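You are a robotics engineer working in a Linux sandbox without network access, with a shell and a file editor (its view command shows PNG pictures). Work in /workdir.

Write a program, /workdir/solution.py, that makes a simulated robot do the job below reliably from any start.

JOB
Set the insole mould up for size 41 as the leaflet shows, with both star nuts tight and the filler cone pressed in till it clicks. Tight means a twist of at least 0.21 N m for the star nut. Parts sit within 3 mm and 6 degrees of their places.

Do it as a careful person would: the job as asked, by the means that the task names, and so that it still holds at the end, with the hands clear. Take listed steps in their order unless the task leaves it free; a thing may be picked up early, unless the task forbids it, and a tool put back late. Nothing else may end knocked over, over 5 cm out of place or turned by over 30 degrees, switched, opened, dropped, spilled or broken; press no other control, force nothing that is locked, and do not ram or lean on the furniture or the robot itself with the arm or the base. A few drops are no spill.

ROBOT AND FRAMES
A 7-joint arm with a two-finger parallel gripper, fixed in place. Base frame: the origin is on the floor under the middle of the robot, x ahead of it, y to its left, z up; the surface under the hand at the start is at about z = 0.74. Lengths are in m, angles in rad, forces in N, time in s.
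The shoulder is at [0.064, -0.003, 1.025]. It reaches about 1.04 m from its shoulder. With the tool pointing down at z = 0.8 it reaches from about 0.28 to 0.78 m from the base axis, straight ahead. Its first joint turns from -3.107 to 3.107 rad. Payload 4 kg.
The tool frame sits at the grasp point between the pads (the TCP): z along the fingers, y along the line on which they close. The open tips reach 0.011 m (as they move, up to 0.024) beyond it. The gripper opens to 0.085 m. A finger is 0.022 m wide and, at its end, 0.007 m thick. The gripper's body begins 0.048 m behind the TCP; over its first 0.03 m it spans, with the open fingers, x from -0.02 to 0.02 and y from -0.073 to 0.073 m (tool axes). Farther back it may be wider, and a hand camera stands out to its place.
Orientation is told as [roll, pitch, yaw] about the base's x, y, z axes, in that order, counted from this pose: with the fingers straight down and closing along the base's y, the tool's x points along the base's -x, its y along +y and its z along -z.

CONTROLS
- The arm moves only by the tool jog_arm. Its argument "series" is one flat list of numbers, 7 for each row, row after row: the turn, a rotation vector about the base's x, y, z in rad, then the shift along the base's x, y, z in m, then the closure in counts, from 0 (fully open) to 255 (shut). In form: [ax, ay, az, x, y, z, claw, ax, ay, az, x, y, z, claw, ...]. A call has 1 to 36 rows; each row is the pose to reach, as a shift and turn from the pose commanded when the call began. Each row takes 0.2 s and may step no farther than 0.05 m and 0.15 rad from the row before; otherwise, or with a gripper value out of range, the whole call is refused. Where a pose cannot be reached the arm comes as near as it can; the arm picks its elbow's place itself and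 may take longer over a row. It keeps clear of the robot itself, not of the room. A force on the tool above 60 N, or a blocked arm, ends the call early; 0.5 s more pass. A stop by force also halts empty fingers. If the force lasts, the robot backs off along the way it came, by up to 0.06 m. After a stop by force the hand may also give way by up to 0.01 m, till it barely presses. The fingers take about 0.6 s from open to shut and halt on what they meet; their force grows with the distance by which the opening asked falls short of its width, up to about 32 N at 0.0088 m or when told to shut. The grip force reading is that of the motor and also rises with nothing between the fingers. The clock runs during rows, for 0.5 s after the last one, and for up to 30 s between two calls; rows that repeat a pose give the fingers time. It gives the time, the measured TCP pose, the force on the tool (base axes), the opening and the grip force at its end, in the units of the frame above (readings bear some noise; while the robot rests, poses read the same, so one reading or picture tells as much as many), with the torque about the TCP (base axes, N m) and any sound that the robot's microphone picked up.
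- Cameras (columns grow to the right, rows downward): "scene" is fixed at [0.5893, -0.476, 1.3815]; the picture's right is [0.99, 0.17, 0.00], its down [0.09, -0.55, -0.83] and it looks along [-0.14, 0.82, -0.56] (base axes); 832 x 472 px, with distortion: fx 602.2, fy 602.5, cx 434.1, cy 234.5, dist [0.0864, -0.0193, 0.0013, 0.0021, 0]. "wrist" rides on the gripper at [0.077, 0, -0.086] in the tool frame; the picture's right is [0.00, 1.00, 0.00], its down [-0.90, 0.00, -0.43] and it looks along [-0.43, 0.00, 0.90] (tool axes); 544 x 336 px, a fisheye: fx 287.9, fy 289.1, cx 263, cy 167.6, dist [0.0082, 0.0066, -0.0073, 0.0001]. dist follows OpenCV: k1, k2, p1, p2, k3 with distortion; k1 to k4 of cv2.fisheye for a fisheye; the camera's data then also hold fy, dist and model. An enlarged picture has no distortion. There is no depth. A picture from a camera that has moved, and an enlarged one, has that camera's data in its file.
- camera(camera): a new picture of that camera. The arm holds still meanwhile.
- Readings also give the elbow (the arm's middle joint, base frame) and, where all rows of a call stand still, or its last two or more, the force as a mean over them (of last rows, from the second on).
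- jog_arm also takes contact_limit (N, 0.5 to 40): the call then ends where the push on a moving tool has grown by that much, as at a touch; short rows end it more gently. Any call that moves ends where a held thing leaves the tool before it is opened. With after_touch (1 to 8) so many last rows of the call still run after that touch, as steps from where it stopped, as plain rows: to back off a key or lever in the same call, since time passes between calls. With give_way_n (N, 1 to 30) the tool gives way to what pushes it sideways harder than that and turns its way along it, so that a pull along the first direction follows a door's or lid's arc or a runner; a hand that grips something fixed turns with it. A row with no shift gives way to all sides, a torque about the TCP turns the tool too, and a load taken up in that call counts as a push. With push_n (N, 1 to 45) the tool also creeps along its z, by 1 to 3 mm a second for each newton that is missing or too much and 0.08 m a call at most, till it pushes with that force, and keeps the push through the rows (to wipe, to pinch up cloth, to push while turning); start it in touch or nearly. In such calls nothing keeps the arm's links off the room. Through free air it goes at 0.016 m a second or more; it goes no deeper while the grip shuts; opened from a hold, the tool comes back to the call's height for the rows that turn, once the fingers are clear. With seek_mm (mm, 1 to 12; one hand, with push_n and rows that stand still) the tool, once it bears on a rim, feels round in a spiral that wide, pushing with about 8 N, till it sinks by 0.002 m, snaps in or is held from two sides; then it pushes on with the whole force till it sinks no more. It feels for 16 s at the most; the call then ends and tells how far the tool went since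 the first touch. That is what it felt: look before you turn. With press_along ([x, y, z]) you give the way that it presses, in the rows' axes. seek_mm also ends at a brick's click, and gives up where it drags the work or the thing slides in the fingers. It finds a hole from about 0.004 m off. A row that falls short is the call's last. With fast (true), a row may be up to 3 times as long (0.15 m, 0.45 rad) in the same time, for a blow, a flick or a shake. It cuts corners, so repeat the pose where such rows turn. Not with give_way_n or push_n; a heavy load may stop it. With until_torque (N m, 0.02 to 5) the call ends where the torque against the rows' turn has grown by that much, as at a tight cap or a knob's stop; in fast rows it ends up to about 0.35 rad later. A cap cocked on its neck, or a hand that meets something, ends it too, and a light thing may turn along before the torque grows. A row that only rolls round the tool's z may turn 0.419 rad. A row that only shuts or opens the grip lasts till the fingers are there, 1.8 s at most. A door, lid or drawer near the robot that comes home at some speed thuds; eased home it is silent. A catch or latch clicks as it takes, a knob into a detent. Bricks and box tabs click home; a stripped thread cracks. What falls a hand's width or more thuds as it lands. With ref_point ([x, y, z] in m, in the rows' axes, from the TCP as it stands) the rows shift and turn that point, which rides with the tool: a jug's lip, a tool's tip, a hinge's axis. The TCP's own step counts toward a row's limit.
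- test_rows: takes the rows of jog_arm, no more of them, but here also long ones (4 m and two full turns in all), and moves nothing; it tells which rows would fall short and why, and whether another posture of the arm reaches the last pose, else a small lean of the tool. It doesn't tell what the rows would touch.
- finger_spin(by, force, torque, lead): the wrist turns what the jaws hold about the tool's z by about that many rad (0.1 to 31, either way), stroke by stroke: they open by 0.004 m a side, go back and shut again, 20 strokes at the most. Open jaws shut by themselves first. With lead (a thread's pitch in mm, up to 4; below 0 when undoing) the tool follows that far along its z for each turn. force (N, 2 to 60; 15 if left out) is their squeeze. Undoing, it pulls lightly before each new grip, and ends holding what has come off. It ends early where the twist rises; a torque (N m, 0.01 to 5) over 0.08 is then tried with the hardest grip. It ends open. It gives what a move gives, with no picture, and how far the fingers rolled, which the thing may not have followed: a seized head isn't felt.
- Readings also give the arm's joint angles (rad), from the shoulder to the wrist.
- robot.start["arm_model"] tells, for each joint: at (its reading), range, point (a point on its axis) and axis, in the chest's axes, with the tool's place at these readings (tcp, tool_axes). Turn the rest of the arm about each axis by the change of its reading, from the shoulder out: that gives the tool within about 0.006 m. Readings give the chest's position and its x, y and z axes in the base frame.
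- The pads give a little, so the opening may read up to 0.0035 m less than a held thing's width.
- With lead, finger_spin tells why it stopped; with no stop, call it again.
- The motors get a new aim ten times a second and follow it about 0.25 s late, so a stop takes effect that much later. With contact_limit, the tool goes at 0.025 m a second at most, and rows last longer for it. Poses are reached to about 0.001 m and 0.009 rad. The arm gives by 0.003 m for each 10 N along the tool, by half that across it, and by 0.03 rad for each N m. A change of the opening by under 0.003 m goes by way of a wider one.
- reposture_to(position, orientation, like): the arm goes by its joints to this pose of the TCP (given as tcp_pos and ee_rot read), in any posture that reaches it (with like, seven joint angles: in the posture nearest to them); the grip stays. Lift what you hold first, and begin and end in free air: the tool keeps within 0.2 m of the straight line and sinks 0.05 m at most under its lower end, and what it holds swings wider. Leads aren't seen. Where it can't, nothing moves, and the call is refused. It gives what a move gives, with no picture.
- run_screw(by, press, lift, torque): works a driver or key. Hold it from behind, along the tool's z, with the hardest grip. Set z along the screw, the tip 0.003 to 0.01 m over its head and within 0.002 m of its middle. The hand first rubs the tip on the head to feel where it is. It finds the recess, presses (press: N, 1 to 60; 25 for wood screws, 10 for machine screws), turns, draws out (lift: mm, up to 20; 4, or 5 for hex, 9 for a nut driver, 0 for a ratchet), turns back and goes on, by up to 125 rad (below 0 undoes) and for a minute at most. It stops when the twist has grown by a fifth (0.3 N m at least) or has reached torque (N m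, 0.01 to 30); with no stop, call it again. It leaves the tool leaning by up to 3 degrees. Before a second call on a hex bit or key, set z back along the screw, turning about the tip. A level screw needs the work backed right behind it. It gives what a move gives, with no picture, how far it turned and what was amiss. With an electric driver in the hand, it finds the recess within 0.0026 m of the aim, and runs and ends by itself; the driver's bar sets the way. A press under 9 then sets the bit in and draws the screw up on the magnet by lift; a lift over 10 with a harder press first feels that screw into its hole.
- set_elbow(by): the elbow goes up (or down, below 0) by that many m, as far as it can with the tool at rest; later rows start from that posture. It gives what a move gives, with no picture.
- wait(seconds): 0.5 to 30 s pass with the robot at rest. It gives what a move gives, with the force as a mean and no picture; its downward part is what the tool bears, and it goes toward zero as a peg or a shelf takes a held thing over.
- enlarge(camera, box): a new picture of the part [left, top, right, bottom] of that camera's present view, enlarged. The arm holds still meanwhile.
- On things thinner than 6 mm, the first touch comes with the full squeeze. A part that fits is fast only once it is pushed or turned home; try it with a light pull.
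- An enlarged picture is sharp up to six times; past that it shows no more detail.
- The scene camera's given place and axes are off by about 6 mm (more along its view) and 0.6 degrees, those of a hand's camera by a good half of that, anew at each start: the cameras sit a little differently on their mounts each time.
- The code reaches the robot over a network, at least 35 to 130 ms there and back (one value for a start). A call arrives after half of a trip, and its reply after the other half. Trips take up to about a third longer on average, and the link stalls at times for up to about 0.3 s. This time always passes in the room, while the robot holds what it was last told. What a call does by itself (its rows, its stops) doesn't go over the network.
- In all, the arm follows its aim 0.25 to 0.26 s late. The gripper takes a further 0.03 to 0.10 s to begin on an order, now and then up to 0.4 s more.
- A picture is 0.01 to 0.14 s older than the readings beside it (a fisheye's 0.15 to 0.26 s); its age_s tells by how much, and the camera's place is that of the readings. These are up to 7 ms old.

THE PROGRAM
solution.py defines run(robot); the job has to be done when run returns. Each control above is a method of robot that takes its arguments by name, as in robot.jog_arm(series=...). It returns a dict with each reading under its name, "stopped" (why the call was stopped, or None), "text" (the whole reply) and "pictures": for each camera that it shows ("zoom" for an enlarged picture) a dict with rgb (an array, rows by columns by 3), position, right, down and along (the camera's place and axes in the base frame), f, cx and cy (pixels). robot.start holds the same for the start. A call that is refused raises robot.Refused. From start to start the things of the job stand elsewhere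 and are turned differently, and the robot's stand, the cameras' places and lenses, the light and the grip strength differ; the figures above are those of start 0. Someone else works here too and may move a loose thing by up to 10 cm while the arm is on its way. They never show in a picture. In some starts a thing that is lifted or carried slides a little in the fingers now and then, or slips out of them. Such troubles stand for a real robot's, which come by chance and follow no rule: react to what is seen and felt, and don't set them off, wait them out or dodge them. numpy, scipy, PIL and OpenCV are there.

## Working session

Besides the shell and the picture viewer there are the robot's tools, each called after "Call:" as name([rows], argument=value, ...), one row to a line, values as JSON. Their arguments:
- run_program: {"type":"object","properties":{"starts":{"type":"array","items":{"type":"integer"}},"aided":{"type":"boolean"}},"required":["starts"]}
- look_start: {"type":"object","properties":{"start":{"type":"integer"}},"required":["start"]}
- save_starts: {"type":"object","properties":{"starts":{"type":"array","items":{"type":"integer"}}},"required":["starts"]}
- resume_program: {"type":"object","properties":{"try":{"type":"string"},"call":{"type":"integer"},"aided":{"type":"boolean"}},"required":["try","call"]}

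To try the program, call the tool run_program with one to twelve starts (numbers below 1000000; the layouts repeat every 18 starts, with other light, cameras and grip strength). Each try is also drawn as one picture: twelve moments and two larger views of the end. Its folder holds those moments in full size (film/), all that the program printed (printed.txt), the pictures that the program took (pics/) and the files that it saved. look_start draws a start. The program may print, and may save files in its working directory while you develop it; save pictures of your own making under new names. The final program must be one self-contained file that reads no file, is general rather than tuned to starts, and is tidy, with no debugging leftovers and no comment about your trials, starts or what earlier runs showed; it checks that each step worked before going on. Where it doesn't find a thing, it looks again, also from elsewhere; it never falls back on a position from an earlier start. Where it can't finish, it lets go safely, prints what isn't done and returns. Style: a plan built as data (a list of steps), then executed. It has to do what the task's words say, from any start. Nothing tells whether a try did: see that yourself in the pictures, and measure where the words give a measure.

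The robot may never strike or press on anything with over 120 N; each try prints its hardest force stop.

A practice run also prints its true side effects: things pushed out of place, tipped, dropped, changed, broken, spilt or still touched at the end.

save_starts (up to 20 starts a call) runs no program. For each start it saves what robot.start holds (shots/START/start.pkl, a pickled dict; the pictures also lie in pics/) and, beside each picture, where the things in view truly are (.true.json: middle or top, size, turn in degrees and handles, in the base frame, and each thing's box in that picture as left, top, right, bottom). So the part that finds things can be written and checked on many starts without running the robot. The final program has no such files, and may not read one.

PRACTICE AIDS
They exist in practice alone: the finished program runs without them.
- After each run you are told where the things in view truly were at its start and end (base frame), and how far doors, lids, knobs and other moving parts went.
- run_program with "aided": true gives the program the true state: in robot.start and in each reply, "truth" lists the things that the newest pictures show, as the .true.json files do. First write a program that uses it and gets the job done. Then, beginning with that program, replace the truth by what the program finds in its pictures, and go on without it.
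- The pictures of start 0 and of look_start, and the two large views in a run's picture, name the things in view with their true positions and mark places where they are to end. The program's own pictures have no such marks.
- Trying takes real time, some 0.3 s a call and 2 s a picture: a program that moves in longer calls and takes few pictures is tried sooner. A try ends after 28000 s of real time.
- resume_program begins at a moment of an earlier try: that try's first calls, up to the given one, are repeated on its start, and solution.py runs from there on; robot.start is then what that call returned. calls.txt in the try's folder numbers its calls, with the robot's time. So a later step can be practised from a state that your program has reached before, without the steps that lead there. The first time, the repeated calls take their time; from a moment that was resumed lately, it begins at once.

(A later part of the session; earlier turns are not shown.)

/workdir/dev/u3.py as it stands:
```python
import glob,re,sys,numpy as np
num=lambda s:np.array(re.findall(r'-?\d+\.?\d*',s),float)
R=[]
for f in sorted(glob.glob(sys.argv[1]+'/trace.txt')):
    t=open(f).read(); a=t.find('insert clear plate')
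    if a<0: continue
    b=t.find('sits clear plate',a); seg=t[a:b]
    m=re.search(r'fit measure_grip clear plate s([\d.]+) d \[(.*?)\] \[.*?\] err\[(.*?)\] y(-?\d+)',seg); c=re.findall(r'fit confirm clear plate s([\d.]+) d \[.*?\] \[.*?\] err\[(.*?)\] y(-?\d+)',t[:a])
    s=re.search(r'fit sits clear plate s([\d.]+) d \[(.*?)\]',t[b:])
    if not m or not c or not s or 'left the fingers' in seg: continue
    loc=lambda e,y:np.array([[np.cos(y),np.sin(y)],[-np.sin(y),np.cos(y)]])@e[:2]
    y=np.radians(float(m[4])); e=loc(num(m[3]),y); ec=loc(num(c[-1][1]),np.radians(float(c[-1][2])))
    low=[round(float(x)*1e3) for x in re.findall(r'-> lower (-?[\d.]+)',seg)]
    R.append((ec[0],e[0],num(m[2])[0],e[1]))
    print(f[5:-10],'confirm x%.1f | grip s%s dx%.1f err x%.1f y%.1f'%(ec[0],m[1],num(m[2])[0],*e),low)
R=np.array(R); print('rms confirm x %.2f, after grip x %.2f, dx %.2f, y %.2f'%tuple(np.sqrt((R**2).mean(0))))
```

```bash
cd /workdir; cat src/30_arm.py src/60_bench.py; cat dev/wrap.py; cat dev/build.sh
```

```text
# ---------------------------------------------------------------- hand and arm

HAND_DOWN = np.diag([-1.0, 1.0, -1.0])
FULL_OPENING = 85 * MM
OPENING_BY_COUNTS = ((0, 40, 80, 120, 160, 200, 240, 255),
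                     (85.2, 72.5, 58.2, 45.3, 31.5, 18.2, 5.1, 0.0))
SHUT = 255


def counts(opening):
    claw, width = OPENING_BY_COUNTS
    return float(np.interp(-opening / MM, -np.array(width), claw))


def tip_reach(opening):
    """How far the finger tips stand beyond the TCP."""
    return np.sqrt((57.5 * MM) ** 2 - (opening / 2 - 5.5 * MM) ** 2) - 33 * MM


def hand_down(yaw):
    return turn(Z * yaw) @ HAND_DOWN


def loft(low, high, step):
    """Points on the skin of a body between two rectangles (x0, x1, y0, y1, z), given in mm."""
    low, high = np.array(low, float), np.array(high, float)
    points = []
    for share in np.linspace(0, 1, 2 + int(abs(high[4] - low[4]) / step)):
        x0, x1, y0, y1, z = low + (high - low) * share
        xs = np.linspace(x0, x1, 2 + int((x1 - x0) / step))
        ys = np.linspace(y0, y1, 2 + int((y1 - y0) / step))
        points += [(x, y, z) for x in xs for y in ys if share == 0 or x in (x0, x1) or y in (y0, y1)]
    return np.array(points) * MM


@lru_cache(maxsize=None)
def finger_pieces(opening_mm):
    """Convex pieces of the fingers as points in the tool frame, each with the room (mm) that it should keep."""
    pad, tip = opening_mm / 2, tip_reach(opening_mm * MM) / MM
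    knuckle = 62 + 11 * opening_mm / 85
    finger = [(loft((-11, 11, pad, pad + 7, tip), (-11, 11, pad, pad + 7, tip - 38), 6), 0),
              (loft((-7.5, 7.5, pad + 8, pad + 12, tip - 6), (-8, 8, pad + 8, pad + 14, tip - 38), 8), 0),
              (loft((-14, 14, pad, pad + 14, tip - 38), (-18, 18, pad, pad + 30, tip - 48), 9), 2),
              (loft((-18, 18, pad, pad + 31, tip - 52), (-19, 19, 20, knuckle, tip - 92), 12), 3)]
    return finger + [(points * (1, -1, 1), room) for points, room in finger]


@lru_cache(maxsize=None)
def hand_skin(opening_mm):
    """Points on the whole hand in the tool frame, and the room that each should keep."""
    pieces = list(finger_pieces(opening_mm))
    pieces += [(loft((-56, -30, -17, 17, -82), (-56, -30, -17, 17, -122), 14), 8),
               (loft((64, 92, -16, 16, -80), (45, 100, -16, 16, -115), 14), 8),
               (loft((40, 78, -43, 43, -136), (40, 78, -43, 43, -172), 22), 8)]
    ring = outline(*circle(46 * MM), 18 * MM)[0]
    pieces += [(at_height(ring * (0.85 if z > -140 else 1), z * MM), 8) for z in range(-100, -350, -30)]
    return (np.vstack([points for points, _ in pieces]),
            np.concatenate([np.full(len(points), room * MM) for points, room in pieces]))


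class Reach:
    """What the arm can reach with its elbow up."""

    def __init__(self, start):
        model = start["arm_model"]
        points = np.array(model["point"]) + start["chest position"]
        self.shoulder = np.array([points[0, 0], points[0, 1], points[1, 2]])
        self.upper = length(points[3] - points[1])
        self.fore = length(points[5] - points[3])
        self.hand = length(np.array(model["tcp"]) + start["chest position"] - points[5])

    def azimuth(self, point):
        return heading(point - self.shoulder)

    def radius(self, point):
        return length((point - self.shoulder)[:2])

    def spare(self, tool):
        """How much farther the wrist could go out, for one pose or many."""
        wrist = tool[..., :3, 3] - self.hand * tool[..., :3, 2] - self.shoulder
        return self.upper + self.fore - 4 * MM - np.linalg.norm(wrist, axis=-1)

    def drawn_in(self, tool):
        """The pose, moved toward the shoulder if it is not well within reach."""
        return shifted(tool, 1.1 * min(self.spare(tool) - 6 * MM, 0) * level(self.azimuth(tool[:3, 3])))

    def joints(self, tool):
        """The seven joint angles for a pose within reach."""
        axis = tool[:3, 2]
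        wrist = tool[:3, 3] - self.hand * axis - self.shoulder
        span, out = length(wrist), unit(wrist)
        along = min((span ** 2 + self.upper ** 2 - self.fore ** 2) / (2 * span), self.upper)
        elbow = along * out + np.sqrt(self.upper ** 2 - along ** 2) * unit(Z - out[2] * out)
        forearm, left = unit(wrist - elbow), level(heading(wrist) + np.pi / 2)
        hinge = unit(cross(forearm, axis))
        return np.array([heading(wrist), angle_about(Z, elbow, left), 0, angle_between(elbow, forearm),
                         angle_about(left, hinge, -forearm), angle_between(forearm, axis),
                         angle_about(-hinge, tool[:3, 1], -axis)])

    def slack(self, tool):
        """About the angle by which the tightest joint is inside its useful range."""
        spare = 12 * self.spare(tool)
        if spare <= 0:
            return spare
        _, _, _, fold, twist, bend, roll = self.joints(tool)
        return min(spare, 2.4 - fold, 1.7 - abs(twist), 1.98 - bend, bend - 0.3, 2.92 - abs(roll))

    def split(self, tool):
        """A pose as azimuth, radius, height, roll and lean, which blend without passing a joint's end."""
        azimuth = self.azimuth(tool[:3, 3])
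        local = turn(-Z * azimuth) @ tool[:3, :3]
        lean = turn_onto(-Z, local[:, 2])
        roll = heading(-(lean.T @ local)[:, 0]) % (2 * np.pi)
        return np.r_[azimuth, self.radius(tool[:3, 3]), tool[2, 3], roll, rotvec(lean)[:2]]

    def join(self, azimuth, radius, height, roll, lean_side, lean_in):
        position = self.shoulder * (1, 1, 0) + radius * level(azimuth) + height * Z
        return pose(position, turn(Z * azimuth) @ turn([lean_side, lean_in, 0]) @ hand_down(roll))

    def arc(self, start, end, step):
        a, b = self.split(start), self.split(end)
        span = np.abs(b - a)
        travel = length([span[0] * max(a[1], b[1]), span[1], span[2]])
        count = int(1 + max(travel / step, (abs(b[0] - a[0] + b[3] - a[3]) + length(span[4:])) / (3 * step)))
        return [self.join(*(a + (b - a) * k / count)) for k in range(1, count + 1)]


def line(start, end, step):
    shift, swing = end[:3, 3] - start[:3, 3], rotvec(end @ inverse(start))
    count = int(1 + max(length(shift) / step, length(swing) / 0.14))
    return [pose(start[:3, 3] + shift * k / count, turn(swing * k / count) @ start[:3, :3])
            for k in range(1, count + 1)]


class Arm:
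    """The robot's controls, with poses in place of rows."""

    def __init__(self, robot):
        self.robot = robot
        self.claw, self.latch = 0.0, None
        self.note(robot.start)
        self.aim = self.tool

    def note(self, reply):
        self.reply = reply
        self.tool = pose(reply["tcp_pos"], Rotation.from_euler("xyz", reply["ee_rot"]).as_matrix() @ HAND_DOWN)
        self.width = reply["width"]
        heard = re.findall(r"snap|pop", "".join(re.findall(r"heard: .*", reply["text"])))
        self.latch = heard[-1] if heard else self.latch
        return reply

    @property
    def position(self):
        return self.tool[:3, 3]

    def rows(self, rows, **options):
        series = [float(value) for row in rows for value in row]
        return self.note(self.robot.jog_arm(series=series, **options))

    def follow(self, poses, rest=0, **options):
        """Go through the poses; tells whether the arm got to the last one."""
        path = [step for a, b in zip([self.aim, *poses], poses) for step in line(a, b, 48 * MM)] + [poses[-1]] * rest
        while path:
            rows = []
            while path and len(rows) < 36:
                swing = rotvec(path[0] @ inverse(self.aim))
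                if rows and length(swing) > 2.8:
                    break
                last = path.pop(0)
                rows.append([*swing, *(last[:3, 3] - self.aim[:3, 3]), self.claw])
            reply = self.rows(rows, **options)
            if reply["stopped"] or "out of reach" in reply["text"]:
                self.aim = self.tool
                return False
            self.aim = last
        if rest and (length(self.aim[:3, 3] - self.position) > 3 * MM or turn_between(self.aim, self.tool) > 0.03):
            self.aim = self.tool
        return True

    def straight(self, target, step=20 * MM, rest=0, **options):
        return self.follow(line(self.aim, target, step), rest, **options)

    def shift(self, offset, step=20 * MM, rest=0, **options):
        return self.straight(shifted(self.aim, offset), step, rest, **options)

    def settle(self, target, point=(0, 0, 0)):
        """Correct the aim until a point that rides with the tool is where the target pose puts it."""
        for _ in range(4):
            miss, swing = carry(target, point) - carry(self.tool, point), rotvec(target @ inverse(self.tool))
            if length(miss) < 0.6 * MM and length(swing) < 0.012:
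                break
            turned = pose(self.aim[:3, 3], turn(swing) @ self.aim[:3, :3])
            self.follow([shifted(turned, carry(self.aim, point) + miss - carry(turned, point))], rest=2)
        self.aim = target

    def reposture(self, target, joints):
        orientation = Rotation.from_matrix(target[:3, :3] @ HAND_DOWN).as_euler("xyz")
        self.note(self.robot.reposture_to(position=target[:3, 3].tolist(), orientation=orientation.tolist(),
                                          like=joints.tolist()))
        self.wait()
        self.aim = self.tool

    def grip(self, claw):
        self.claw = claw
        self.rows([[0] * 6 + [claw]])

    def open_to(self, opening):
        if abs(counts(opening) - self.claw) > 1:
            self.grip(counts(opening))

    def wait(self, seconds=0.5):
        return self.note(self.robot.wait(seconds=seconds))


# ---------------------------------------------------------------- finding things on the bench

BENCH_MIDDLE = np.array([0.42, 0.4, 0.0])


def border_test(shape, z, gap, colour):
    """Samples (colour, z, points, weights) that tell a patch of a colour from its surroundings; sizes in mm."""
    points, normals = outline(*shape, step=np.ptp(shape[0], axis=0).sum() / 16)
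    signs = np.repeat([1, -1], len(points)) / len(points)
    return colour, z, np.vstack([points - gap * normals, points + gap * normals]), signs


def leaflet_test():
    tests = [(PALE, 0, [(x, y) for y in (10, -14) for x in range(-190, 191, 38)], np.repeat([1, -1], 11) / 22)]
    for z in (30, 90):
        tests.append((PALE, z, [(x, z / np.tan(62 * DEG)) for x in (-200, -100, 0, 100, 200, -225, 225)],
                      np.array([2, 1, 1, 1, 2, -3, -3]) / 24))
    return tests


PATTERNS = {
    LEAFLET: leaflet_test(),
    MOULD: [border_test(rectangle(310, 144, 8), MOULD_TOP, 8, PALE),
            (DARK_GREY, CAVITY_FLOOR, [HEEL_AT, ARCH_AT, PLUG_AT, BALL_AT, TOE_AT], np.full(5, 0.1))],
    PARTS_BOARD: [border_test(rectangle(190, 290, 8), 15, 8, WOOD)],
    LID_BOARD: [border_test(rectangle(240, 310, 8), 7, 8, not_green)],
    PLATE: [border_test(rectangle(66, 22, 3), 55, 7, BLACK)],
}


def search_pattern(kind, views, hiding, keep=3):
    """Level poses at which a large thing's pattern of colours shows, the likeliest first."""
    cell = 3 * MM if kind is PLATE else 5 * MM
    charts = {z: Chart(views, BENCH_MIDDLE + Z * (BENCH_Z + z * MM), 0.62 if kind is PLATE else 0.74, cell, hiding)
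              for _, z, _, _ in PATTERNS[kind]}
    tests = [(charts[z], charts[z].share(colour), at_height(np.array(points) * MM, 0), weights)
             for colour, z, points, weights in PATTERNS[kind]]
    yaws = np.arange(0, 360 if kind in (LEAFLET, MOULD) else 180, 6 if kind is PLATE else 3) * DEG
    best, best_yaw = -np.inf, 0
    for yaw in yaws:
        scores = sum(chart.sweep(itertools.repeat(image), points @ turn(Z * yaw).T, weights, 0.52)
                     for chart, image, points, weights in tests)
        best, best_yaw = np.maximum(scores, best), np.where(scores > best, yaw, best_yaw)
    peaks = tests[0][0].peaks(best, 40 * MM)
    return [flat_pose(*place[:2], BENCH_Z, best_yaw[index]) for _, place, index in peaks[:keep]]


def find_fixture(kind, views, hiding=()):
    """The large thing of that kind, fitted to the views; None if it does not show."""
    stance = LEAFLET_STANCE if kind is LEAFLET else np.eye(4)
    results = []
    for rank, frame in enumerate(search_pattern(kind, views, hiding)):
        for flip in (0, np.pi)[:1 if kind is LEAFLET else 2]:
            start = frame @ flat_pose(0, 0, 0, flip) @ stance
            found, support = fit(kind, start, views, RESTING, np.array([14, 10, 6, 4]) * MM, hiding=hiding, slop=2 * MM)
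            results.append((support * 0.85 ** rank, found))
    quality, frame = max(results, key=lambda result: result[0], default=(0, None))
    return Thing(kind, frame) if quality > 0.4 else None


def colour_spots(kind, chart):
    """Places where a patch of a small part's colour and size lies on the work top, the likeliest first."""
    reach = round((kind.radius + 14 * MM) / chart.cell)
    distance = np.hypot(*np.mgrid[-reach:reach + 1, -reach:reach + 1]) * chart.cell
    disc, ring = (np.float32(mask / mask.sum()) for mask in
                  (distance < 0.5 * kind.radius, (distance > kind.radius + 5 * MM) & (distance < reach * chart.cell)))
    patch = np.where(chart.weight > 0.05, (chart.share(kind.colour or STEEL) + 1) / 2, 0)
    on_work_top = ramp(cv2.filter2D(chart.work_top, -1, ring), 0.2, 0.7)
    scores = (cv2.filter2D(patch, -1, disc) - cv2.filter2D(patch, -1, ring)) * (0.3 + 0.7 * on_work_top)
    return [(score, place) for score, place, _ in chart.peaks(scores, 22 * MM) if score > 0.15]




# ================= dev wrapper
import pickle,time,traceback,copy
np.set_printoptions(precision=1,suppress=True,linewidth=200)
class Dev:
    calls=[]; out=None; depth=0; clock=0; truth={}; shots=0; draw=True; inject=False; drops={}; rng=None
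def log(*a):
    if Dev.out is None: Dev.out=open('trace.txt','w')
    print('%4.0f #%d'%(Dev.clock,len(Dev.calls)),' '*Dev.depth+' '.join(str(x) for x in a),file=Dev.out,flush=True)
def brief(x):
    if isinstance(x,Kind): return x.name
    if isinstance(x,Thing): return x.kind.name+brief(x.frame)
    if isinstance(x,Seat): return x.kind.name
    if isinstance(x,Move): return f'Move(c{x.cost:.2f} w{x.width*1e3:.0f} lean>{angle_between((x.goal@inverse(x.grip))[:3,2],-Z)/DEG:.0f} goal{brief(x.goal)})'
    if isinstance(x,np.ndarray) and x.shape==(4,4): return '(%.1f %.1f %.1f y%.1f t%.1f)'%(*x[:3,3]*1e3,heading(x[:,0])/DEG,angle_between(x[:3,2],Z)/DEG)
    if isinstance(x,np.ndarray): return str(x*1e3)
    if isinstance(x,(float,np.floating)): return '%.4f'%x
    if isinstance(x,(tuple,list)): return '['+' '.join(brief(y) for y in x[:4])+']'
    if isinstance(x,Match): return 'q%.2f'%x.quality
    if x is None or isinstance(x,(bool,np.bool_,int,str)): return str(x)
    return '.'
def traced(cls,name):
    f=getattr(cls,name)
    def g(self,*a,**k):
        log(name,*[brief(x) for x in a]); Dev.depth+=1
        try: r=f(self,*a,**k)
        finally: Dev.depth-=1
        if r is not None: log(' ->',name,brief(r))
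        return r
    setattr(cls,name,g)
for c,ns in ((Worker,'place check tighten click is_home choose_move pick hover press lower feel_for_way_in insert let_go put_down free_hand straddle make_room'),(Finder,'survey examine locate confirm mould_is_in_place refind_mould sits')):
    for n in ns.split():
        if hasattr(c,n): traced(c,n)
_fit=fit; _rec=recognise
def overlay(kind,frame,v,floor,tag):
    if not Dev.draw: return
    im=v.rgb.copy(); P,A,R=kind.edges(frame,v.eye)
    for p,r,q in zip(v.project(P),R,P):
        if q[2]>floor: cv2.circle(im,(int(round(p[0])),int(round(p[1]))),1,[(0,255,255),(255,255,0),(255,0,255),(255,0,255)][r],-1)
    cv2.putText(im,f'{len(Dev.calls)} {tag}',(4,22),0,.7,(255,255,255),2); Dev.shots+=1
    cv2.imwrite('o%03d_%d.jpg'%(len(Dev.calls),Dev.shots),im[...,::-1])
def near_truth(kind,frame):
    w={'size plug 41':'gold','size plug 43':'grey','clear plate':'plate','mould':'insole','leaflet':'leaflet'}.get(kind.name,kind.name)
    c=[t for t in Dev.truth.values() if w in t['name']]
    if not c: return ''
    t=min(c,key=lambda t:length(frame[:3,3]-t['centre'])); return 'err%s y%.0f t%s'%((frame[:3,3]-t['centre'])*1e3,t['yaw'],t['tilt'])
def fit(kind,frame,views,play,reaches,axes=np.eye(3),**k):
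    G,s=_fit(kind,frame,views,play,reaches,axes,**k)
    import sys; who=sys._getframe(1).f_code.co_name
    if who=='fit_base': who=sys._getframe(2).f_code.co_name
    if who not in('match','find_fixture','<genexpr>'):
        log('fit',who,kind.name,'s%.2f'%s,'d',(G[:3,3]-frame[:3,3])@axes*1e3,rotvec(G@inverse(frame))@axes/DEG,near_truth(kind,G))
        if k.get('calibrate'): m=views[0].mount.offsets; log('mount',m[:3]*1e3,m[3:]/DEG,brief(G))
        if kind not in FIXTURES or kind is MOULD: overlay(kind,G,views[-1],k.get('floor',0),f'{who} {s:.2f}')
    return G,s
def pack(v):
    return dict(jpg=cv2.imencode('.jpg',v.rgb[...,::-1],[1,96,cv2.IMWRITE_JPEG_SAMPLING_FACTOR,cv2.IMWRITE_JPEG_SAMPLING_FACTOR_444])[1],stated=v.stated,tool=v.tool,opening=v.opening,focal=v.focal,centre=v.centre,model=v.model,dist=v.dist,size=v.size)
def recognise(part,views,place,half,*a):
    kind=part.kind; M=_rec(part,views,place,half,*a); log('recognise',kind.name,len(views),'q%.2f'%M.quality,brief(M.frame),near_truth(kind,M.frame)); overlay(kind,M.frame,views[-1],0,f'rec {M.quality:.2f}')
    if Dev.draw: pickle.dump(dict(kind=kind.name,former=part.frame,views=[pack(v) for v in views],mount=(views[0].mount.offsets,views[0].mount.grey),place=place,half=half,truth=list(Dev.truth.values()),shoulder=Dev.worker.reach.shoulder,start={k:Dev.worker.robot.start[k] for k in('arm_model','chest position')},
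        things=[(t.kind.name,t.frame,t.seen,t.seat) for t in Dev.worker.bench.things if t is not part],found=(M.quality,M.frame)),open('case%04d.pkl'%len(Dev.calls),'wb'))
    return M
_wi=Worker.__init__
def wi(s,r): Dev.worker=s; _wi(s,r)
Worker.__init__=wi
_ff=find_fixture
def find_fixture(kind,*a):
    t=_ff(kind,*a); log('fixture',kind.name,t and brief(t.frame),t and near_truth(kind,t.frame)); return t
_mg=Worker.measure_grip
def measure_grip(s,view):
    g=s.pilot.move.grip; _mg(s,view); h=s.pilot.move.grip; log('GRIP',(h-g)[:3,3]*1e3,rotvec(h@inverse(g))/DEG,near_truth(s.pilot.held.kind,s.pilot.held.frame))
Worker.measure_grip=measure_grip
class Rec:
    def __init__(s,robot): s.r=robot; s.start=robot.start; s.Refused=robot.Refused
    def __getattr__(s,name):
        def call(**k):
            if name=='jog_arm' and Dev.inject and len(k['series'])>7*7:
                Dev.inject=False; n=len(k['series'])//7; c=int(Dev.rng.integers(4,n+1)); ser=list(k['series'][:7*c]); ser[-1]=ser[-8]=60.0
                call(series=ser); r=call(series=[0.0]*6+[255.0]); r['stopped']='injected drop'; log('INJECTED DROP',c,n); return r
            r=getattr(s.r,name)(**k); Dev.calls.append((name,k,r)); Dev.clock=r.get('clock',Dev.clock)
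            if r.get('truth'): Dev.truth={(t['name'],i):t for i,t in enumerate(r['truth'])}
            extra=[l for l in r['text'].split('\n') if re.search('heard|reach|felt|went|rolled',l)]
            if r.get('stopped') or extra or 'push_n' in k: log('*',name,{a:b for a,b in k.items() if a!='series'},str(r.get('stopped'))[:90],'|'.join(extra)[:200],np.array(r['tcp_pos'])*1e3,'F',r['contact_force'],'w%.1f'%(r['width']*1e3))
            return r
        return call
_settle=Arm.settle
def settle(s,target,point=(0,0,0)):
    n=len(Dev.calls); _settle(s,target,point); log('settle',len(Dev.calls)-n,(carry(s.tool,point)-carry(target,point))*1e3,rotvec(s.tool@inverse(target))*1e3,'w%.1f'%(s.width*1e3))
Arm.settle=settle
_travel=Pilot.travel
def travel(s,target,descend=True):
    if s.held and Dev.drops.get(s.held.kind.name,0)>Dev.rng.random() and not getattr(Dev,'staging',0) and length(target[:2,3]-s.arm.position[:2])>.08:
        Dev.inject=True; Dev.drops[s.held.kind.name]-=1
    try: _travel(s,target,descend)
    finally: Dev.inject=False
Pilot.travel=travel
_print=print
def print(*a,**k):
    _print(*a,**k)
    if 'file' not in k: log('PRINT',*a)
_run=run
PLAN=[(a,getattr(Worker,b.__name__),*c) for a,b,*c in PLAN]
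MODEL={'point': [[0.06, 0.0, -0.1284], [0.0638, -0.0038, 0.0], [0.1134, 0.038, 0.2002], [0.1538, 0.0886, 0.4005], [0.2793, 0.2326, 0.3169], [0.3453, 0.3037, 0.2743], [0.3452, 0.3038, 0.1069]],'tcp': [0.3452, 0.3038, -0.0352]}
def run(robot):
    if 'wrist' not in robot.start['pictures'] or 'arm_model' not in robot.start:
        r=robot.jog_arm(series=[0,0,0,0,0,.04,0.]*5); p=robot.camera(camera='wrist'); _print(list(p))
        robot.start={'arm_model':MODEL,**robot.start,**r,'pictures':p['pictures']}
    Dev.rng=np.random.default_rng(int(np.asarray(robot.start['pictures']['wrist']['rgb']).sum()))
    try: _run(Rec(robot))
    except Exception: _print(traceback.format_exc()[-900:],file=Dev.out,flush=True); _print(traceback.format_exc()[-500:])
    finally:
        _print('t=%.0f calls=%d'%(Dev.clock,len(Dev.calls)))
_so=Finder.sort_out
def sort_out(s,views):
    _so(s,views)
    if getattr(Dev,'seed',0):
        for part,p in zip(s.bench.all(Dev.seed[0]),Dev.seed[1:]): part.frame=pose(p)
Finder.sort_out=sort_out
_co=carry_out
def carry_out(w,action,args):
    ok=_co(w,action,args)
    if not ok and Dev.drops: log('PRINT step FAILED'); _print('step failed',action.__name__,brief(args[0]) if args else ''); Dev.failed=getattr(Dev,'failed',0)+1; return Dev.failed<3
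    return ok

cd /workdir; cat src/*.py > solution.py; [ "$1" = clean ] || cat dev/wrap.py >> solution.py; [ -z "$2" ] || echo "$2" >> solution.py; python3 -c "import solution" && rm -rf __pycache__
```

```bash
cd /workdir; cat src/70_world.py src/50_vision.py
```

```text
# ---------------------------------------------------------------- what stands where

NEAR, AROUND, WIDE = 2, 9, 30  # mm of room to the sides


class Relief:
    """A map of how high the things on the bench stand, with a wall where the work space ends."""
    CORNER, CELLS = np.array([-0.4, -0.5]), 1600

    def __init__(self, things, shoulder):
        self.heights = np.full((self.CELLS, self.CELLS), BENCH_Z + 0.16, np.float32)
        cv2.circle(self.heights, self.cells(shoulder).tolist(), 900, BENCH_Z, -1)
        for thing in things:
            cells = self.cells(thing.skin)
            (left, top), (right, bottom) = cells.min(0), cells.max(0) + 1
            patch = np.zeros((bottom - top, right - left), np.float32)
            for height, polygon in self.layers(thing):
                cv2.fillPoly(patch, [polygon - cells.min(0)], float(height))
            self.heights[top:bottom, left:right] = np.maximum(self.heights[top:bottom, left:right], patch)
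        self.grown = {0: self.heights}

    def cells(self, points):
        return np.clip(np.int32(np.round((points[..., :2] - self.CORNER) / MM)), 0, self.CELLS - 1)

    def layers(self, thing):
        """Heights and outlines that draw the thing, each over the ones before."""
        layers = []
        for solid in thing.kind.solids:
            skin = carry(thing.frame, solid.skin)
            levels = np.linspace(skin[:, 2].min(), skin[:, 2].max(), 2 + int(np.ptp(skin[:, 2]) / (8 * MM)))
            layers += [(high, cv2.convexHull(self.cells(skin[skin[:, 2] >= low])))
                       for low, high in zip(levels, levels[1:])]
        yield from sorted(layers, key=lambda layer: layer[0])
        if thing.kind.hollow:
            yield BENCH_Z + CAVITY_FLOOR * MM, self.cells(carry(thing.frame, thing.kind.hollow.rings[1]))
        for shape, floor in thing.kind.holes:
            rim = carry(thing.frame, at_height(outline(*shape, step=2)[0], floor) * MM)
            yield rim[:, 2].mean(), self.cells(rim)

    def under(self, points, room=0):
        """The height of the highest thing within that room (mm) of each point; of the lowest, if it is below 0."""
        if room not in self.grown:
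            size = 2 * abs(room) + 1
            shape = cv2.getStructuringElement(cv2.MORPH_RECT if room == WIDE else cv2.MORPH_ELLIPSE, (size, size))
            self.grown[room] = (cv2.dilate if room > 0 else cv2.erode)(self.heights, shape)
        cells = self.cells(points)
        return self.grown[room][cells[..., 1], cells[..., 0]]

    def gap(self, points, room):
        return points[..., 2] - self.under(points, room)

    def shows(self, points, eye):
        """Which of the points the eye sees over the things."""
        rays = points[:, None] + unit(eye - points)[:, None] * np.arange(0, 60, 3)[:, None] * MM
        return self.gap(rays, 0).min(1) > -MM

    def clears(self, tool, opening, under=0.0, aside=NEAR):
        """Whether the hand keeps clear of everything in that pose, with that much room for its tips."""
        points, room = hand_skin(round(opening / MM))
        points = carry(tool, points)
        gaps = np.where(room > 5 * MM, self.gap(points, AROUND), self.gap(points, aside))
        return bool((gaps > np.maximum(room, under)).all())

    def tipped(self, frame):
        """The pose into which the plate tips when it is let down on the things from a level one."""
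        spots = np.mgrid[-142:143:4, -66:67:4, 1:2].reshape(3, -1).T * (MM, MM, 1) @ frame[:3, :3].T
        heights = self.under(frame[:3, 3] + spots, NEAR)
        *slope, height = linprog(Z, -spots, -heights, bounds=(None, None)).x
        rotation = turn_onto(Z, np.r_[np.negative(slope), 1]) @ frame[:3, :3]
        return pose((*frame[:2, 3], height), rotation) @ pose(PLATE.height(frame) * Z)

    def levels(self, centre, half):
        """The heights of the surfaces round a place on which a part could lie."""
        (left, top), (right, bottom) = self.cells(centre[:2] - half), self.cells(centre[:2] + half)
        heights, areas = np.unique(np.round(self.heights[top:bottom, left:right], 3), return_counts=True)
        return [float(height) for height in heights[(areas > 80) & (heights < BENCH_Z + 45 * MM)]] or [BENCH_Z]


class Bench:
    """All that is known to be on the bench."""

    def __init__(self, shoulder):
        self.shoulder, self.things = shoulder, []
        self.chart = self.green = self.edge = None

    def map_out(self, views):
        """Note where the green top shows, and the outline of the part of it that is within reach."""
        self.chart = Chart(views, BENCH_MIDDLE + BENCH_Z * Z, 0.56, 4 * MM)
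        self.green = ndimage.binary_opening(self.chart.share(BENCH_GREEN) > 0.3, iterations=2)
        points = self.chart.points[self.green][:, :2]
        points = points[np.linalg.norm(points - self.shoulder[:2], axis=1) < 0.84]
        self.edge = points[ConvexHull(points).vertices]

    def inland(self, points):
        """How far inside that outline the points lie."""
        return depth_inside(points.reshape(-1, 3)[:, :2], self.edge).reshape(points.shape[:-1])

    def bears(self, kind, place):
        """Whether a part could lie there. One with a telling colour gets the benefit of the doubt."""
        return self.inland(place) > (-15 if kind in DRAB else -50) * MM

    def all(self, *kinds):
        return [thing for thing in self.things if thing.kind in kinds]

    @property
    def mould(self):
        return self.all(MOULD)[0]

    @property
    def seated(self):
        return [thing for thing in self.things if thing.seat is not None]

    @property
    def loose(self):
        return [thing for thing in self.things if thing.seat is None and thing.kind not in FIXTURES]

    def move_mould(self, frame):
        self.mould.frame = frame
        for thing in self.seated:
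            thing.frame = frame @ thing.seat

    def relief(self, without=None):
        return Relief([thing for thing in self.things if thing is not without], self.shoulder)

    def ground(self, without=None):
        """The relief of the large things alone, on which the small ones may lie."""
        plates = [plate for plate in self.all(PLATE) if plate is not without and (plate.seen or plate.seat is not None)]
        return Relief(self.all(*FIXTURES) + plates, self.shoulder)

    def free_spots(self, part):
        """Places (with costs) on the bare bench with room for the hand: in easy reach, inland and near the part."""
        points = self.chart.points
        away, radius = (np.linalg.norm((points - point)[..., :2], axis=2) for point in (part.position, self.shoulder))
        bare = (self.green | (away < 25 * MM)) & (self.relief(part).under(points) < BENCH_Z + MM)
        room = ndimage.distance_transform_edt(bare) * self.chart.cell
        merit = (6 * np.minimum(room, 75 * MM) + 2 * np.minimum(self.inland(points), 0.14)
                 - 2 * np.maximum(abs(radius - 0.52) - 0.08, 0) - 0.15 * away)
        spots = []
        while len(spots) < 3 and np.isfinite(merit).any():
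            best = points[np.unravel_index(merit.argmax(), merit.shape)]
            spots.append((0.6 * len(spots), best * (1, 1, 0) + BENCH_Z * Z))
            merit[(np.linalg.norm(points - best, axis=2) < 0.15) | (room < 50 * MM) | (radius > 0.75)] = -np.inf
        return spots


# ---------------------------------------------------------------- planning a grip

PAD_HALF = 11 * MM
PITCHES = np.array([-52, -45, -37, -30, -25, -20, -15, -10, -5, 0, 5, 10, 15, 20, 25, 30, 37, 45, 52]) * DEG
DEPTHS = np.array([2.7, 4, 5, 6, 7, 8.5, 10, 12, 15, 19, 24]) * MM
OVER_FLOOR = np.array([0.5, 1.6]) * MM  # heights of the tips' lowest corner in the deepest grips
SLIDES = np.array([0, -5, 5, -8, 8]) * MM
GAP_TO_LEAVE = 6 * MM
HOVER = 9 * MM
BACK_OFF = 35 * MM
MOST_LEAN = 60 * DEG


@dataclass
class Room:
    """The space that the finger tips keep under them and (in mm) aside, and how much wider they open."""
    under: float
    aside: int
    gap: float
    cost: float


ROOMS = (Room(1.4 * MM, NEAR, 13 * MM, 0), Room(0, NEAR, 7 * MM, 2.5), Room(0, 0, 5 * MM, 5))


@dataclass
class Move:
    """How to take a part from where it lies to a goal."""
    cost: float
    width: float
    opening: float
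    grip: np.ndarray  # the part's pose in the tool frame
    goal: np.ndarray


def backed(tool, distance=BACK_OFF):
    return tool @ pose(-distance * Z)


def contact_patch(solid, across):
    """The width between pads that close along a line, and points midway between where they meet the solid."""
    along = solid.skin @ across
    first = X if abs(across[2]) > 0.5 else cross(across, Z)
    basis = np.array([first, cross(first, across)])
    faces = solid.skin[along < along.min() + 0.1 * MM], solid.skin[along > along.max() - 0.1 * MM]
    side = min(faces, key=len) @ basis.T
    steps = [np.linspace(low, high, 1 + round((high - low) / MM)) for low, high in zip(side.min(0), side.max(0))]
    points = np.array(list(itertools.product(*steps))) @ basis + across * (along.min() + along.max()) / 2
    return np.ptp(along), points[solid.distance(points) < 0.3 * MM]


def grips(part):
    """Ways to take hold of the part as it lies, each as a cost, a width and the tool's pose."""
    down, floor = -part.frame[2, :3], part.kind.height(part.frame)
    for across in part.kind.grips:
        if abs(across @ down) > 0.5:
            continue
        width, patch = contact_patch(part.kind.solids[0], across)
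        middle = patch.mean(0)
        straight = Z * np.sign(down[2]) if abs(down[2]) > 0.9 else unit(down - (down @ across) * across)
        for pitch, slide in itertools.product(PITCHES, SLIDES):
            axis = turn(across * pitch) @ straight
            side = cross(across, axis)
            sideways, deep = (patch - middle) @ side - slide, (patch - middle) @ axis
            corner = (middle + slide * side + deep.min() * axis) @ down + PAD_HALF * abs(side @ down)
            depths = np.r_[DEPTHS, (floor - corner - OVER_FLOOR) / (axis @ down)]
            for depth in depths[depths < np.ptp(deep) + 7 * MM]:
                tip = deep.min() + depth
                bites = np.minimum(tip - deep, PAD_HALF - abs(sideways))
                covered = patch[bites >= 0]
                if bites.max() < 2.5 * MM or length(np.ptp(covered, axis=0)) < 3.5 * MM:
                    continue
                cost = 3 * MM / bites.max() + 3 * MM / length(np.ptp(covered, axis=0)) + abs(slide) / (60 * MM) - depth
                position = middle + slide * side + (tip - tip_reach(width)) * axis
                for way in (1, -1):
                    yield cost, width, part.frame @ pose(position, np.c_[way * side, way * across, axis])


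def rough_grips(part, outward):
    """Like grips, but from above and along any line, so that the part may turn as the fingers shut."""
    for lean, yaw in itertools.product(np.array([0, 15, 30]) * DEG, np.arange(0, 360, 7.5) * DEG):
        rotation = turn(lean * cross(outward, Z)) @ hand_down(yaw)
        local = (part.skin - part.position) @ rotation
        for slide in np.arange(-16, 17, 2) * MM:
            slab = local[abs(local[:, 0] - slide) < PAD_HALF - 2 * MM]
            if len(slab) < 20 or np.ptp(slab[:, 1]) > 60 * MM:
                continue
            low, high = slab[:, 1].min(), slab[:, 1].max()
            left, right = slab[slab[:, 1] < low + 0.2 * MM], slab[slab[:, 1] > high - 0.2 * MM]
            widest, skew = max(left[:, 2].min(), right[:, 2].min()), length((left.mean(0) - right.mean(0))[::2])
            for bite in DEPTHS[:6]:
                position = part.position + rotation @ (slide, (low + high) / 2, widest + bite - tip_reach(high - low))
                yield 5 * MM / bite + skew / (10 * MM) + abs(slide) / (40 * MM), high - low, pose(position, rotation)


def tip_corners(widths, gap):
    """For each width, the corners of the space that the finger tips sweep as they open by the gap."""
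    corners = [(np.full_like(widths, x), way * (widths / 2 + out), tip_reach(widths))
               for x in (-PAD_HALF, PAD_HALF) for out in (0, gap / 2 + 7 * MM) for way in (1, -1)]
    return np.array(corners).transpose(2, 0, 1)


class Planner:
    """Picks grips that keep the hand within reach and clear of the things on the bench."""

    def __init__(self, relief, reach, tool):
        self.relief, self.reach, self.tool = relief, reach, tool

    def rate(self, tools, widths, room):
        """The cost of each pose of the hand as it opens; infinite where it is plainly impossible."""
        lean, spare = np.arccos(np.clip(-tools[:, 2, 2], -1, 1)), self.reach.spare(tools)
        points = tip_corners(widths, room.gap) @ tools[:, :3, :3].transpose(0, 2, 1) + tools[:, None, :3, 3]
        near, around = (self.relief.gap(points, aside).min(1) for aside in (room.aside, AROUND))
        cost = 0.5 * (lean / (40 * DEG)) ** 2 + 0.2 * ramp(spare, 25 * MM, 0) + 0.1 * (around < 0)
        return np.where((lean < MOST_LEAN) & (spare > 0) & (near > room.under), cost, np.inf)

    def workable(self, tool, width, room, rise):
        hands = (tool, width), (tool, width + room.gap), (backed(tool), width + room.gap)
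        return (min(map(self.reach.slack, (tool, shifted(tool, rise * Z), backed(tool, 15 * MM)))) > 0
                and all(self.relief.clears(*hand, room.under, room.aside) for hand in hands))

    def move_with(self, room, part, options, goals, rise):
        costs, widths, picks = map(np.array, zip(*options))
        costs += room.cost + self.rate(picks, widths, room) - 0.01 * picks[:, :3, 0] @ self.tool[:3, 0]
        for miss in part.misses:
            costs += 0.3 * ramp((picks[:, :3, :3] * miss).sum((1, 2)), 2.6, 3)
        costs, widths, picks = (array[np.isfinite(costs)] for array in (costs, widths, picks))

        @lru_cache(maxsize=None)
        def can_take(index):
            hand = carry(backed(picks[index], -2 * MM), hand_skin(round(widths[index] / MM) + 4)[0])
            return self.workable(picks[index], widths[index], room, 15 * MM) and part.distance(hand).min() > 0

        motions, leaving = [goal @ inverse(part.frame) for _, goal in goals], replace(room, gap=GAP_TO_LEAVE)
        totals = np.array([costs + cost + self.rate(motion @ picks, widths, leaving) - 0.01 * motion[0, 0]
                           for (cost, _), motion in zip(goals, motions)])
        for flat in np.argsort(totals, axis=None)[:np.isfinite(totals).sum()]:
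            choice, index = np.unravel_index(flat, totals.shape)
            if can_take(index) and self.workable(motions[choice] @ picks[index], widths[index], leaving, rise):
                return Move(totals[choice, index], widths[index], widths[index] + room.gap,
                            inverse(picks[index]) @ part.frame, goals[choice][1])
        return None

    def move(self, part, options, goals, rise=HOVER):
        """The best of the grips that works where the part lies and at one of the goals (cost, pose), or None.

        At the goal the hand must also reach that much higher.
        """
        options = list(options)
        moves = (self.move_with(room, part, options, goals, rise) for room in ROOMS if options and goals)
        return next(filter(None, moves), None)


def stagings(part, spot, inward):
    """Poses (with costs) in which to put a part down at a spot, the cheaper the nearer they leave it to upright.

    The hand turns a part by about a right angle at most, so it may be let go leaning and fall the rest of the way.
    """
    kind, down = part.kind, -part.frame[2, :3]
    rests = [rest * (1, 1, -1 if kind.two_sided and down[2] > 0 else 1) for rest, _ in kind.rests]
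    if part.upside_down:
        step = max(kind.rests[0][1], 60)
        rests += [turn(Z * yaw * DEG) @ rest for rest in rests if abs(rest[2]) < 0.9 for yaw in range(step, 360, step)]
    upright, goals = rests[0], []
    for rest in rests:
        tilt, away = angle_between(rest, upright), angle_between(down, rest)
        if tilt > angle_between(down, upright) + 0.3 or (rest is upright and not kind.steady):
            continue
        beyond = np.clip(away - np.pi / 2, 0, 40 * DEG)
        for lean in {0, kind.steady / 2, kind.steady} if rest is upright and away > 1 else {beyond}:
            held_down = turn(unit(cross(rest, down)) * lean) @ rest
            rotation = turn_onto(part.frame[:3, :3] @ held_down, -Z) @ part.frame[:3, :3]
            for yaw in np.arange(0, 360, 30) * DEG:
                turned = turn(Z * yaw) @ rotation
                facing = np.sin(tilt) * (1 - turned @ -upright @ inward) * (not kind.two_sided)
                goals.append((2 * tilt + lean + 0.4 * facing, pose(spot + kind.height(turned) * Z, turned)))
    return goals


def shunts(part, spots):
    """Poses (with costs) in which to put a part down lying as it does now, for choice at another spot."""
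    rotations = [turn(Z * yaw * DEG) @ part.frame[:3, :3] for yaw in range(0, 360, 30)]
    spots = [(cost + (length((spot - part.position)[:2]) < 30 * MM), spot) for cost, spot in spots]
    return [(cost, pose(spot + part.kind.height(turned) * Z, turned)) for cost, spot in spots for turned in rotations]


# ---------------------------------------------------------------- fitting shapes to pictures

TONE_WEIGHTS = np.float32([1, 1, 0.6])
RESTING = np.array([20 * MM, 20 * MM, 0, 0, 0, 15 * DEG])
MOUNT_PLAY = np.array([3 * MM, 3 * MM, 6 * MM, 0.4 * DEG, 0.4 * DEG, 0.4 * DEG])


def edge_search(view, area, points, across, roles, reach):
    """For each model edge: how far across it the picture's edge lies, and how plain that is (0 to 1)."""
    pixels = view.project(points)
    step = view.project(points + across * reach / 10) - pixels
    stride = np.linalg.norm(step, axis=1) + 1e-6
    softness = max(1.0, 1.6 * view.focal[0] / 1700)
    line_pixels = pixels[:, None] + np.arange(-12, 13)[:, None] * step[:, None]
    profile = view.sample(view.tones(max(0.8 * np.median(stride), 0.6 * softness)), line_pixels)
    change = (profile[:, 4:] - profile[:, :-4]) * np.maximum(1, 0.9 * softness / stride)[:, None, None]
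    contrast = np.linalg.norm(change * TONE_WEIGHTS, axis=2)
    contrast *= np.select([roles[:, None] == DARK_INSIDE, roles[:, None] == LIGHT_INSIDE],
                          [change[..., 2] > 0, change[..., 2] < 0.02], 1)
    inner = contrast[:, 1:-1]
    peaks = (inner >= contrast[:, :-2]) & (inner > contrast[:, 2:])
    best = (peaks * np.sqrt(inner) * np.exp(-(np.arange(-9, 10) / 12) ** 2)).argmax(1)
    rows = np.arange(len(points))
    before, top, after = (contrast[rows, best + k] for k in range(3))
    offset = (best - 9 + np.clip(0.5 * (after - before) / (2 * top - before - after + 1e-6), -1, 1)) * reach / 10
    usable = view.sample(area, line_pixels[:, [6, 18]]).min(1) > 0.5
    return offset, ramp(top, 0.02, 0.1) * peaks[rows, best], usable


def fit(kind, frame, views, play, reaches, axes=np.eye(3), hiding=(), floor=0.0, ground=None, slop=0.3 * MM,
        calibrate=False):
    """Move a shape, within its play along and about the axes, onto its edges in the views.

    Gives the pose and the share of the edges that is found there.
    """
    mount = views[0].mount
    areas = [view.open_area(hiding, 0.008) for view in views]
    play = np.r_[play, MOUNT_PLAY * calibrate] + 1e-9
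    state = np.r_[np.zeros(6), mount.offsets]
    moved = frame
    for reach in (*reaches, None):
        slopes, gaps, weights, support = [], [], [], []
        for view, area in zip(views, areas):
            points, across, roles = kind.edges(moved, view.eye)
            if not len(points):
                return frame, 0.0
            grain = max(slop, 0.6 / view.scale(moved[:3, 3]))
            span = max(reach or 0, 4 * grain)
            offset, plain, usable = edge_search(view, area, points, across, roles, span)
            usable &= ground.shows(points, view.eye) if ground else points[:, 2] > floor
            support.extend((plain * ramp(abs(offset), 2.5 * grain, 1.2 * grain))[usable])
            camera = view.frame[:3, :3]
            slope = np.c_[across @ axes, np.cross(points - moved[:3, 3], across) @ axes,
                          -across @ camera, -np.cross(points - view.eye, across) @ camera]
            slopes.append(slope[usable] / (span / 4))
            gaps.append(offset[usable] / (span / 4))
            weights.append(plain[usable])
        if reach is None:
            return moved, float(sum(support) / max(len(support), 20))
        slope, gap, weight = np.vstack(slopes) * play, np.concatenate(gaps), np.concatenate(weights)
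        known = np.where(play > 1e-8, state / play, 0)
        change = np.zeros(12)
        for width in (4, 2, 1, 1):
            trust = 0.3 * weight / (1 + ((gap - slope @ change) / width) ** 2) ** 2
            change = np.linalg.solve((slope.T * trust) @ slope + np.eye(12), slope.T @ (trust * gap) - known)
        state = state + change * play
        moved = pose(frame[:3, 3] + axes @ state[:3], turn(axes @ state[3:6]) @ frame[:3, :3])
        if calibrate:
            mount.offsets = state[6:]


def colour_match(kind, frame, view):
    """How well the shape's border parts its colour from the surroundings, from 0 to 1."""
    if kind.colour is None or kind is PLATE:
        return 1.0
    points, across, roles = kind.edges(frame, view.eye)
    points, across, tones = points[roles == BORDER], across[roles == BORDER], view.tones()
    if not len(points):
        return 0.0
    inner, outer = (kind.colour(view.sample(tones, view.project(points + across * gap))) for gap in (-2 * MM, 2 * MM))
    return float(np.clip(inner.mean() - 0.7 * outer.mean(), 0, 1))


def sign_match(kind, frame, view):
    """How well the part's lettering or holes show where this pose puts them, from 0 to 1."""
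    if kind.sign is None:
        return 1.0
    tone, spots, size, depth = kind.sign
    spots = np.array(spots) * MM
    if unit(view.eye - frame[:3, 3]) @ frame[:3, 2] < 0.5:
        return 0.4
    ring = at_height(outline(*circle(size * MM))[0], 0)
    tones = view.tones(0.15 * size * MM * view.scale(frame[:3, 3]))[..., tone].copy()
    middles, rings = view.project(carry(frame, spots)), view.project(carry(frame, spots[:, None] + ring))
    dips = np.median(view.sample(tones, rings), axis=1) - view.sample(tones, middles)
    return float(np.mean(np.where(view.sample(view.open_area(), middles) > 0.5, ramp(dips, 0, depth), 0.2)))


def right_way_round(kind, frame, views, former):
    """Of the poses with the same outline, the one that the lettering or holes speak for, or else the former one."""
    if kind.sign is None:
        return frame
    flips = (0 * Z, Z) if kind is PLATE else (0 * Z, Z, X, Y)
    frames = [frame @ pose(rotation=turn(np.pi * axis)) for axis in flips]
    return max(frames, key=lambda frame: sum(sign_match(kind, frame, view) for view in views)
               + 0.01 * frame[:3, 2] @ former[:3, 2])


def stances(kind, place, floor):
    """The poses in which a part can rest on a level, at that place."""
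    for down, period in kind.rests:
        for yaw in np.arange(0, period * DEG or 1e-3, min(10 * DEG, 5 * MM / kind.radius)):
            rotation = turn(Z * yaw) @ turn_onto(down, -Z)
            yield pose((*place[:2], floor + kind.height(rotation)), rotation)


def search_shape(kind, view, frames, half):
    """Try each pose within half of its place; gives the two that match best for each way of lying."""
    centre = frames[0][:3, 3]
    chart = Chart([view], centre, half + 1.2 * kind.radius + 6 * MM, max(0.7 * MM, 1 / view.scale(centre)))
    tones, weight = chart.layers[0]
    seen = cv2.erode(np.float32(weight > 0), np.ones((7, 7)))
    slopes = [ndimage.gaussian_filter(tones * TONE_WEIGHTS, (1, 1, 0), order=order) for order in ((1, 0, 0), (0, 1, 0))]
    edge_maps = []
    for angle in np.arange(8) * np.pi / 8:
        along, aside = (np.linalg.norm(slopes[0] * np.cos(way) + slopes[1] * np.sin(way), axis=2)
                        for way in (angle, angle + np.pi / 2))
        edge_maps.append(seen * np.maximum(along - aside, 0) / (along + 0.025))
    colour_map = chart.share(kind.colour) / 2 if kind.colour else None
    results = {}
    for frame in frames:
        points, across, roles = kind.edges(frame, view.eye)
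        stretch = (centre[2] - view.eye[2]) / (points[:, 2:] - view.eye[2])
        flat = view.eye + (points - view.eye) * stretch - frame[:3, 3] * (1, 1, 0)
        sectors = np.int32(np.round(np.arctan2(across[:, 1], across[:, 0]) * 8 / np.pi)) % 8
        scores = chart.sweep([edge_maps[k] for k in sectors], flat, np.full(len(flat), 1 / (len(flat) + 12)), half)
        if kind.colour:
            rim, out = flat[roles == BORDER][::2], across[roles == BORDER][::2] * 2 * MM
            signs = np.repeat([1, -1], len(rim)) / len(rim)
            scores += 0.6 * chart.sweep(itertools.repeat(colour_map), np.vstack([rim - out, rim + out]), signs, half)
        place = chart.place(scores, np.unravel_index(scores.argmax(), scores.shape))
        best = pose((*place[:2], frame[2, 3]), frame[:3, :3])
        results.setdefault(tuple(frame[2, :3].round()), []).append((scores.max(), best))
    return [frame for found in results.values() for _, frame in sorted(found, key=lambda result: -result[0])[:2]]
```

```bash
cd /workdir; python3 dev/u3.py 'runs/0[234]*' | tail -70; ls runs | tail -30; grep -n "clear plate" runs/042_start0/trace.txt | head -80
```

```text
020_start54 confirm x0.4 | grip s0.18 dx-0.3 err x0.8 y-0.2 [24, 0]
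020_start57 confirm x-0.1 | grip s0.41 dx-0.4 err x-0.7 y-0.5 [26, 3, -2]
020_start58 confirm x-1.2 | grip s0.31 dx-0.7 err x-2.4 y0.2 [-1]
020_start59 confirm x-0.1 | grip s0.39 dx-1.6 err x-1.5 y0.4 [8, 0]
020_start61 confirm x1.8 | grip s0.44 dx-0.5 err x2.9 y0.5 [28, 28, 28, 28, 28, 29, 30, -1]
020_start62 confirm x-1.2 | grip s0.38 dx-1.4 err x-2.8 y0.2 [23, 23, 23, 23, 22, 30, 30, -1]
020_start64 confirm x-0.8 | grip s0.43 dx-0.6 err x-1.3 y-0.3 [22, 18, 13, 13, 13, 0]
020_start65 confirm x0.3 | grip s0.50 dx0.7 err x1.2 y-0.4 [-1]
020_start67 confirm x-0.1 | grip s0.54 dx1.1 err x1.2 y0.5 [-1]
020_start68 confirm x-1.4 | grip s0.34 dx-0.9 err x-2.2 y0.6 [27, 10, -2]
020_start69 confirm x-0.5 | grip s0.49 dx-1.6 err x-1.9 y1.0 [2, 2, 0]
020_start71 confirm x1.7 | grip s0.46 dx-0.6 err x1.9 y-0.4 [22, 23, 22, -1]
021_start73 confirm x-0.6 | grip s0.48 dx-0.4 err x0.3 y-0.3 [-1]
021_start88 confirm x-2.1 | grip s0.37 dx-0.3 err x-1.9 y0.0 [28, 28, 27, 27, 27, 23, 23, 23, 22, 22, -2]
022_start73 confirm x0.1 | grip s0.31 dx-0.3 err x0.4 y-0.6 [-1]
022_start74 confirm x0.4 | grip s0.56 dx-1.4 err x1.9 y-0.7 [-1]
022_start77 confirm x0.5 | grip s0.50 dx1.5 err x2.0 y0.3 [0]
022_start80 confirm x1.9 | grip s0.48 dx-0.3 err x2.2 y-0.3 [25, 22, -2]
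031_start40 confirm x1.3 | grip s0.45 dx-0.7 err x1.9 y-0.6 [8, -2]
031_start41 confirm x-0.9 | grip s0.41 dx1.6 err x-0.3 y0.0 [16, 14, -1]
031_start43 confirm x2.9 | grip s0.32 dx-0.3 err x3.9 y0.2 [29, 29, 29, 28, 27, 18, -1]
031_start44 confirm x-1.4 | grip s0.34 dx-0.8 err x-2.7 y0.1 [2, 0]
031_start47 confirm x0.4 | grip s0.56 dx0.6 err x1.5 y-0.4 [0]
041_start10 confirm x2.2 | grip s0.39 dx-0.5 err x2.7 y0.4 [23, 23, 23, 23, 22, 22, 22, 22, 22, 22, -2]
041_start15 confirm x0.0 | grip s0.52 dx0.2 err x0.3 y0.3 [-1]
041_start3 confirm x1.2 | grip s0.56 dx-1.5 err x2.4 y0.1 [24, 24, 24, 23, -1]
041_start8 confirm x1.4 | grip s0.47 dx-0.5 err x2.4 y-0.2 [23, 23, 23, 23, 23, 23, 23, 23, 22, 22, 0]
042_start0 confirm x-0.6 | grip s0.40 dx-1.1 err x-1.9 y0.6 [26, 25, 22, 22, 13, -1]
042_start1 confirm x-0.4 | grip s0.52 dx-0.8 err x-0.5 y-0.6 [-1]
042_start11 confirm x-0.5 | grip s0.59 dx0.7 err x-0.3 y0.3 [-1]
042_start13 confirm x-0.7 | grip s0.43 dx1.0 err x0.1 y0.2 [-2]
042_start4 confirm x0.6 | grip s0.60 dx-1.4 err x1.2 y-0.7 [12, 3, -1]
042_start6 confirm x0.1 | grip s0.62 dx-1.4 err x1.0 y0.1 [-1]
rms confirm x 1.15, after grip x 1.84, dx 0.96, y 0.43
036_start140
036_start141
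038_start142
038_start143
038_start144
038_start145
038_start146
038_start147
038_start148
038_start149
038_start150
039_start151
039_start152
039_start153
039_start154
039_start155
039_start156
039_start157
039_start158
039_start159
041_start10
041_start15
041_start3
041_start8
042_start0
042_start1
042_start11
042_start13
042_start4
042_start6
53:  72 #46  locate clear plate(162.0 688.0 780.0 y0.0 t0.0)
54:  72 #46   examine clear plate(162.0 688.0 780.0 y0.0 t0.0) [162. 688. 780.] 0.0280 True
55:  76 #48    recognise clear plate 1 q0.77 (163.8 686.1 783.0 y44.9 t0.0) err[-0.2  1.1  0. ] y45 t0
56:  92 #53    recognise clear plate 3 q0.75 (163.8 686.1 780.7 y45.2 t0.5) err[-0.2  1.1 -2.3] y45 t0
481: 635 #389 place clear plate
482: 635 #389  is_home clear plate(163.8 686.1 780.7 y45.2 t0.5) clear plate
484: 635 #389  choose_move clear plate(163.8 686.1 780.7 y45.2 t0.5) clear plate True
486: 635 #389  pick clear plate(163.8 686.1 780.7 y45.2 t0.5) Move(c0.34 w16 lean>0 goal(425.6 403.1 789.0 y-71.8 t0.0))
487: 642 #392   confirm clear plate(163.8 686.1 780.7 y45.2 t0.5)
488: 642 #393    fit confirm clear plate s0.65 d [-0.8 -0.8  0. ] [-0.  0. -0.] err[-1.   0.2 -2.3] y45 t0
492: 652 #401  insert clear plate
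497: 661 #406    fit measure_grip clear plate s0.40 d [-1.1 -0.2 -0. ] [-0.   0.   0.1] err[ 0.   2.  -1.8] y-72 t0
523: 682 #420    fit measure_grip clear plate s0.24 d [-0.8 -0.1  0. ] [-0.   0.  -0.2] err[-0.9  2.7 -2.7] y-71 t6
535: 698 #428  sits clear plate(425.9 403.7 789.0 y-71.8 t0.0) .
536: 698 #428   fit sits clear plate s0.59 d [ 0.5 -1.3 -0. ] [-0.   0.  -0.4] err[ 0.4 -0.7 -0. ] y-71 t0
763:1472 #644   hover (448.7 323.3 794.5 y3.2 t0.0) 0.0090 clear plate(426.4 402.3 789.0 y-72.2 t0.0)
766:1475 #647    fit hover clear plate s0.62 d [ 0.5  0.3 -0. ] [0. 0. 0.] err[ 0.9 -0.3 -0. ] y-72 t0
```

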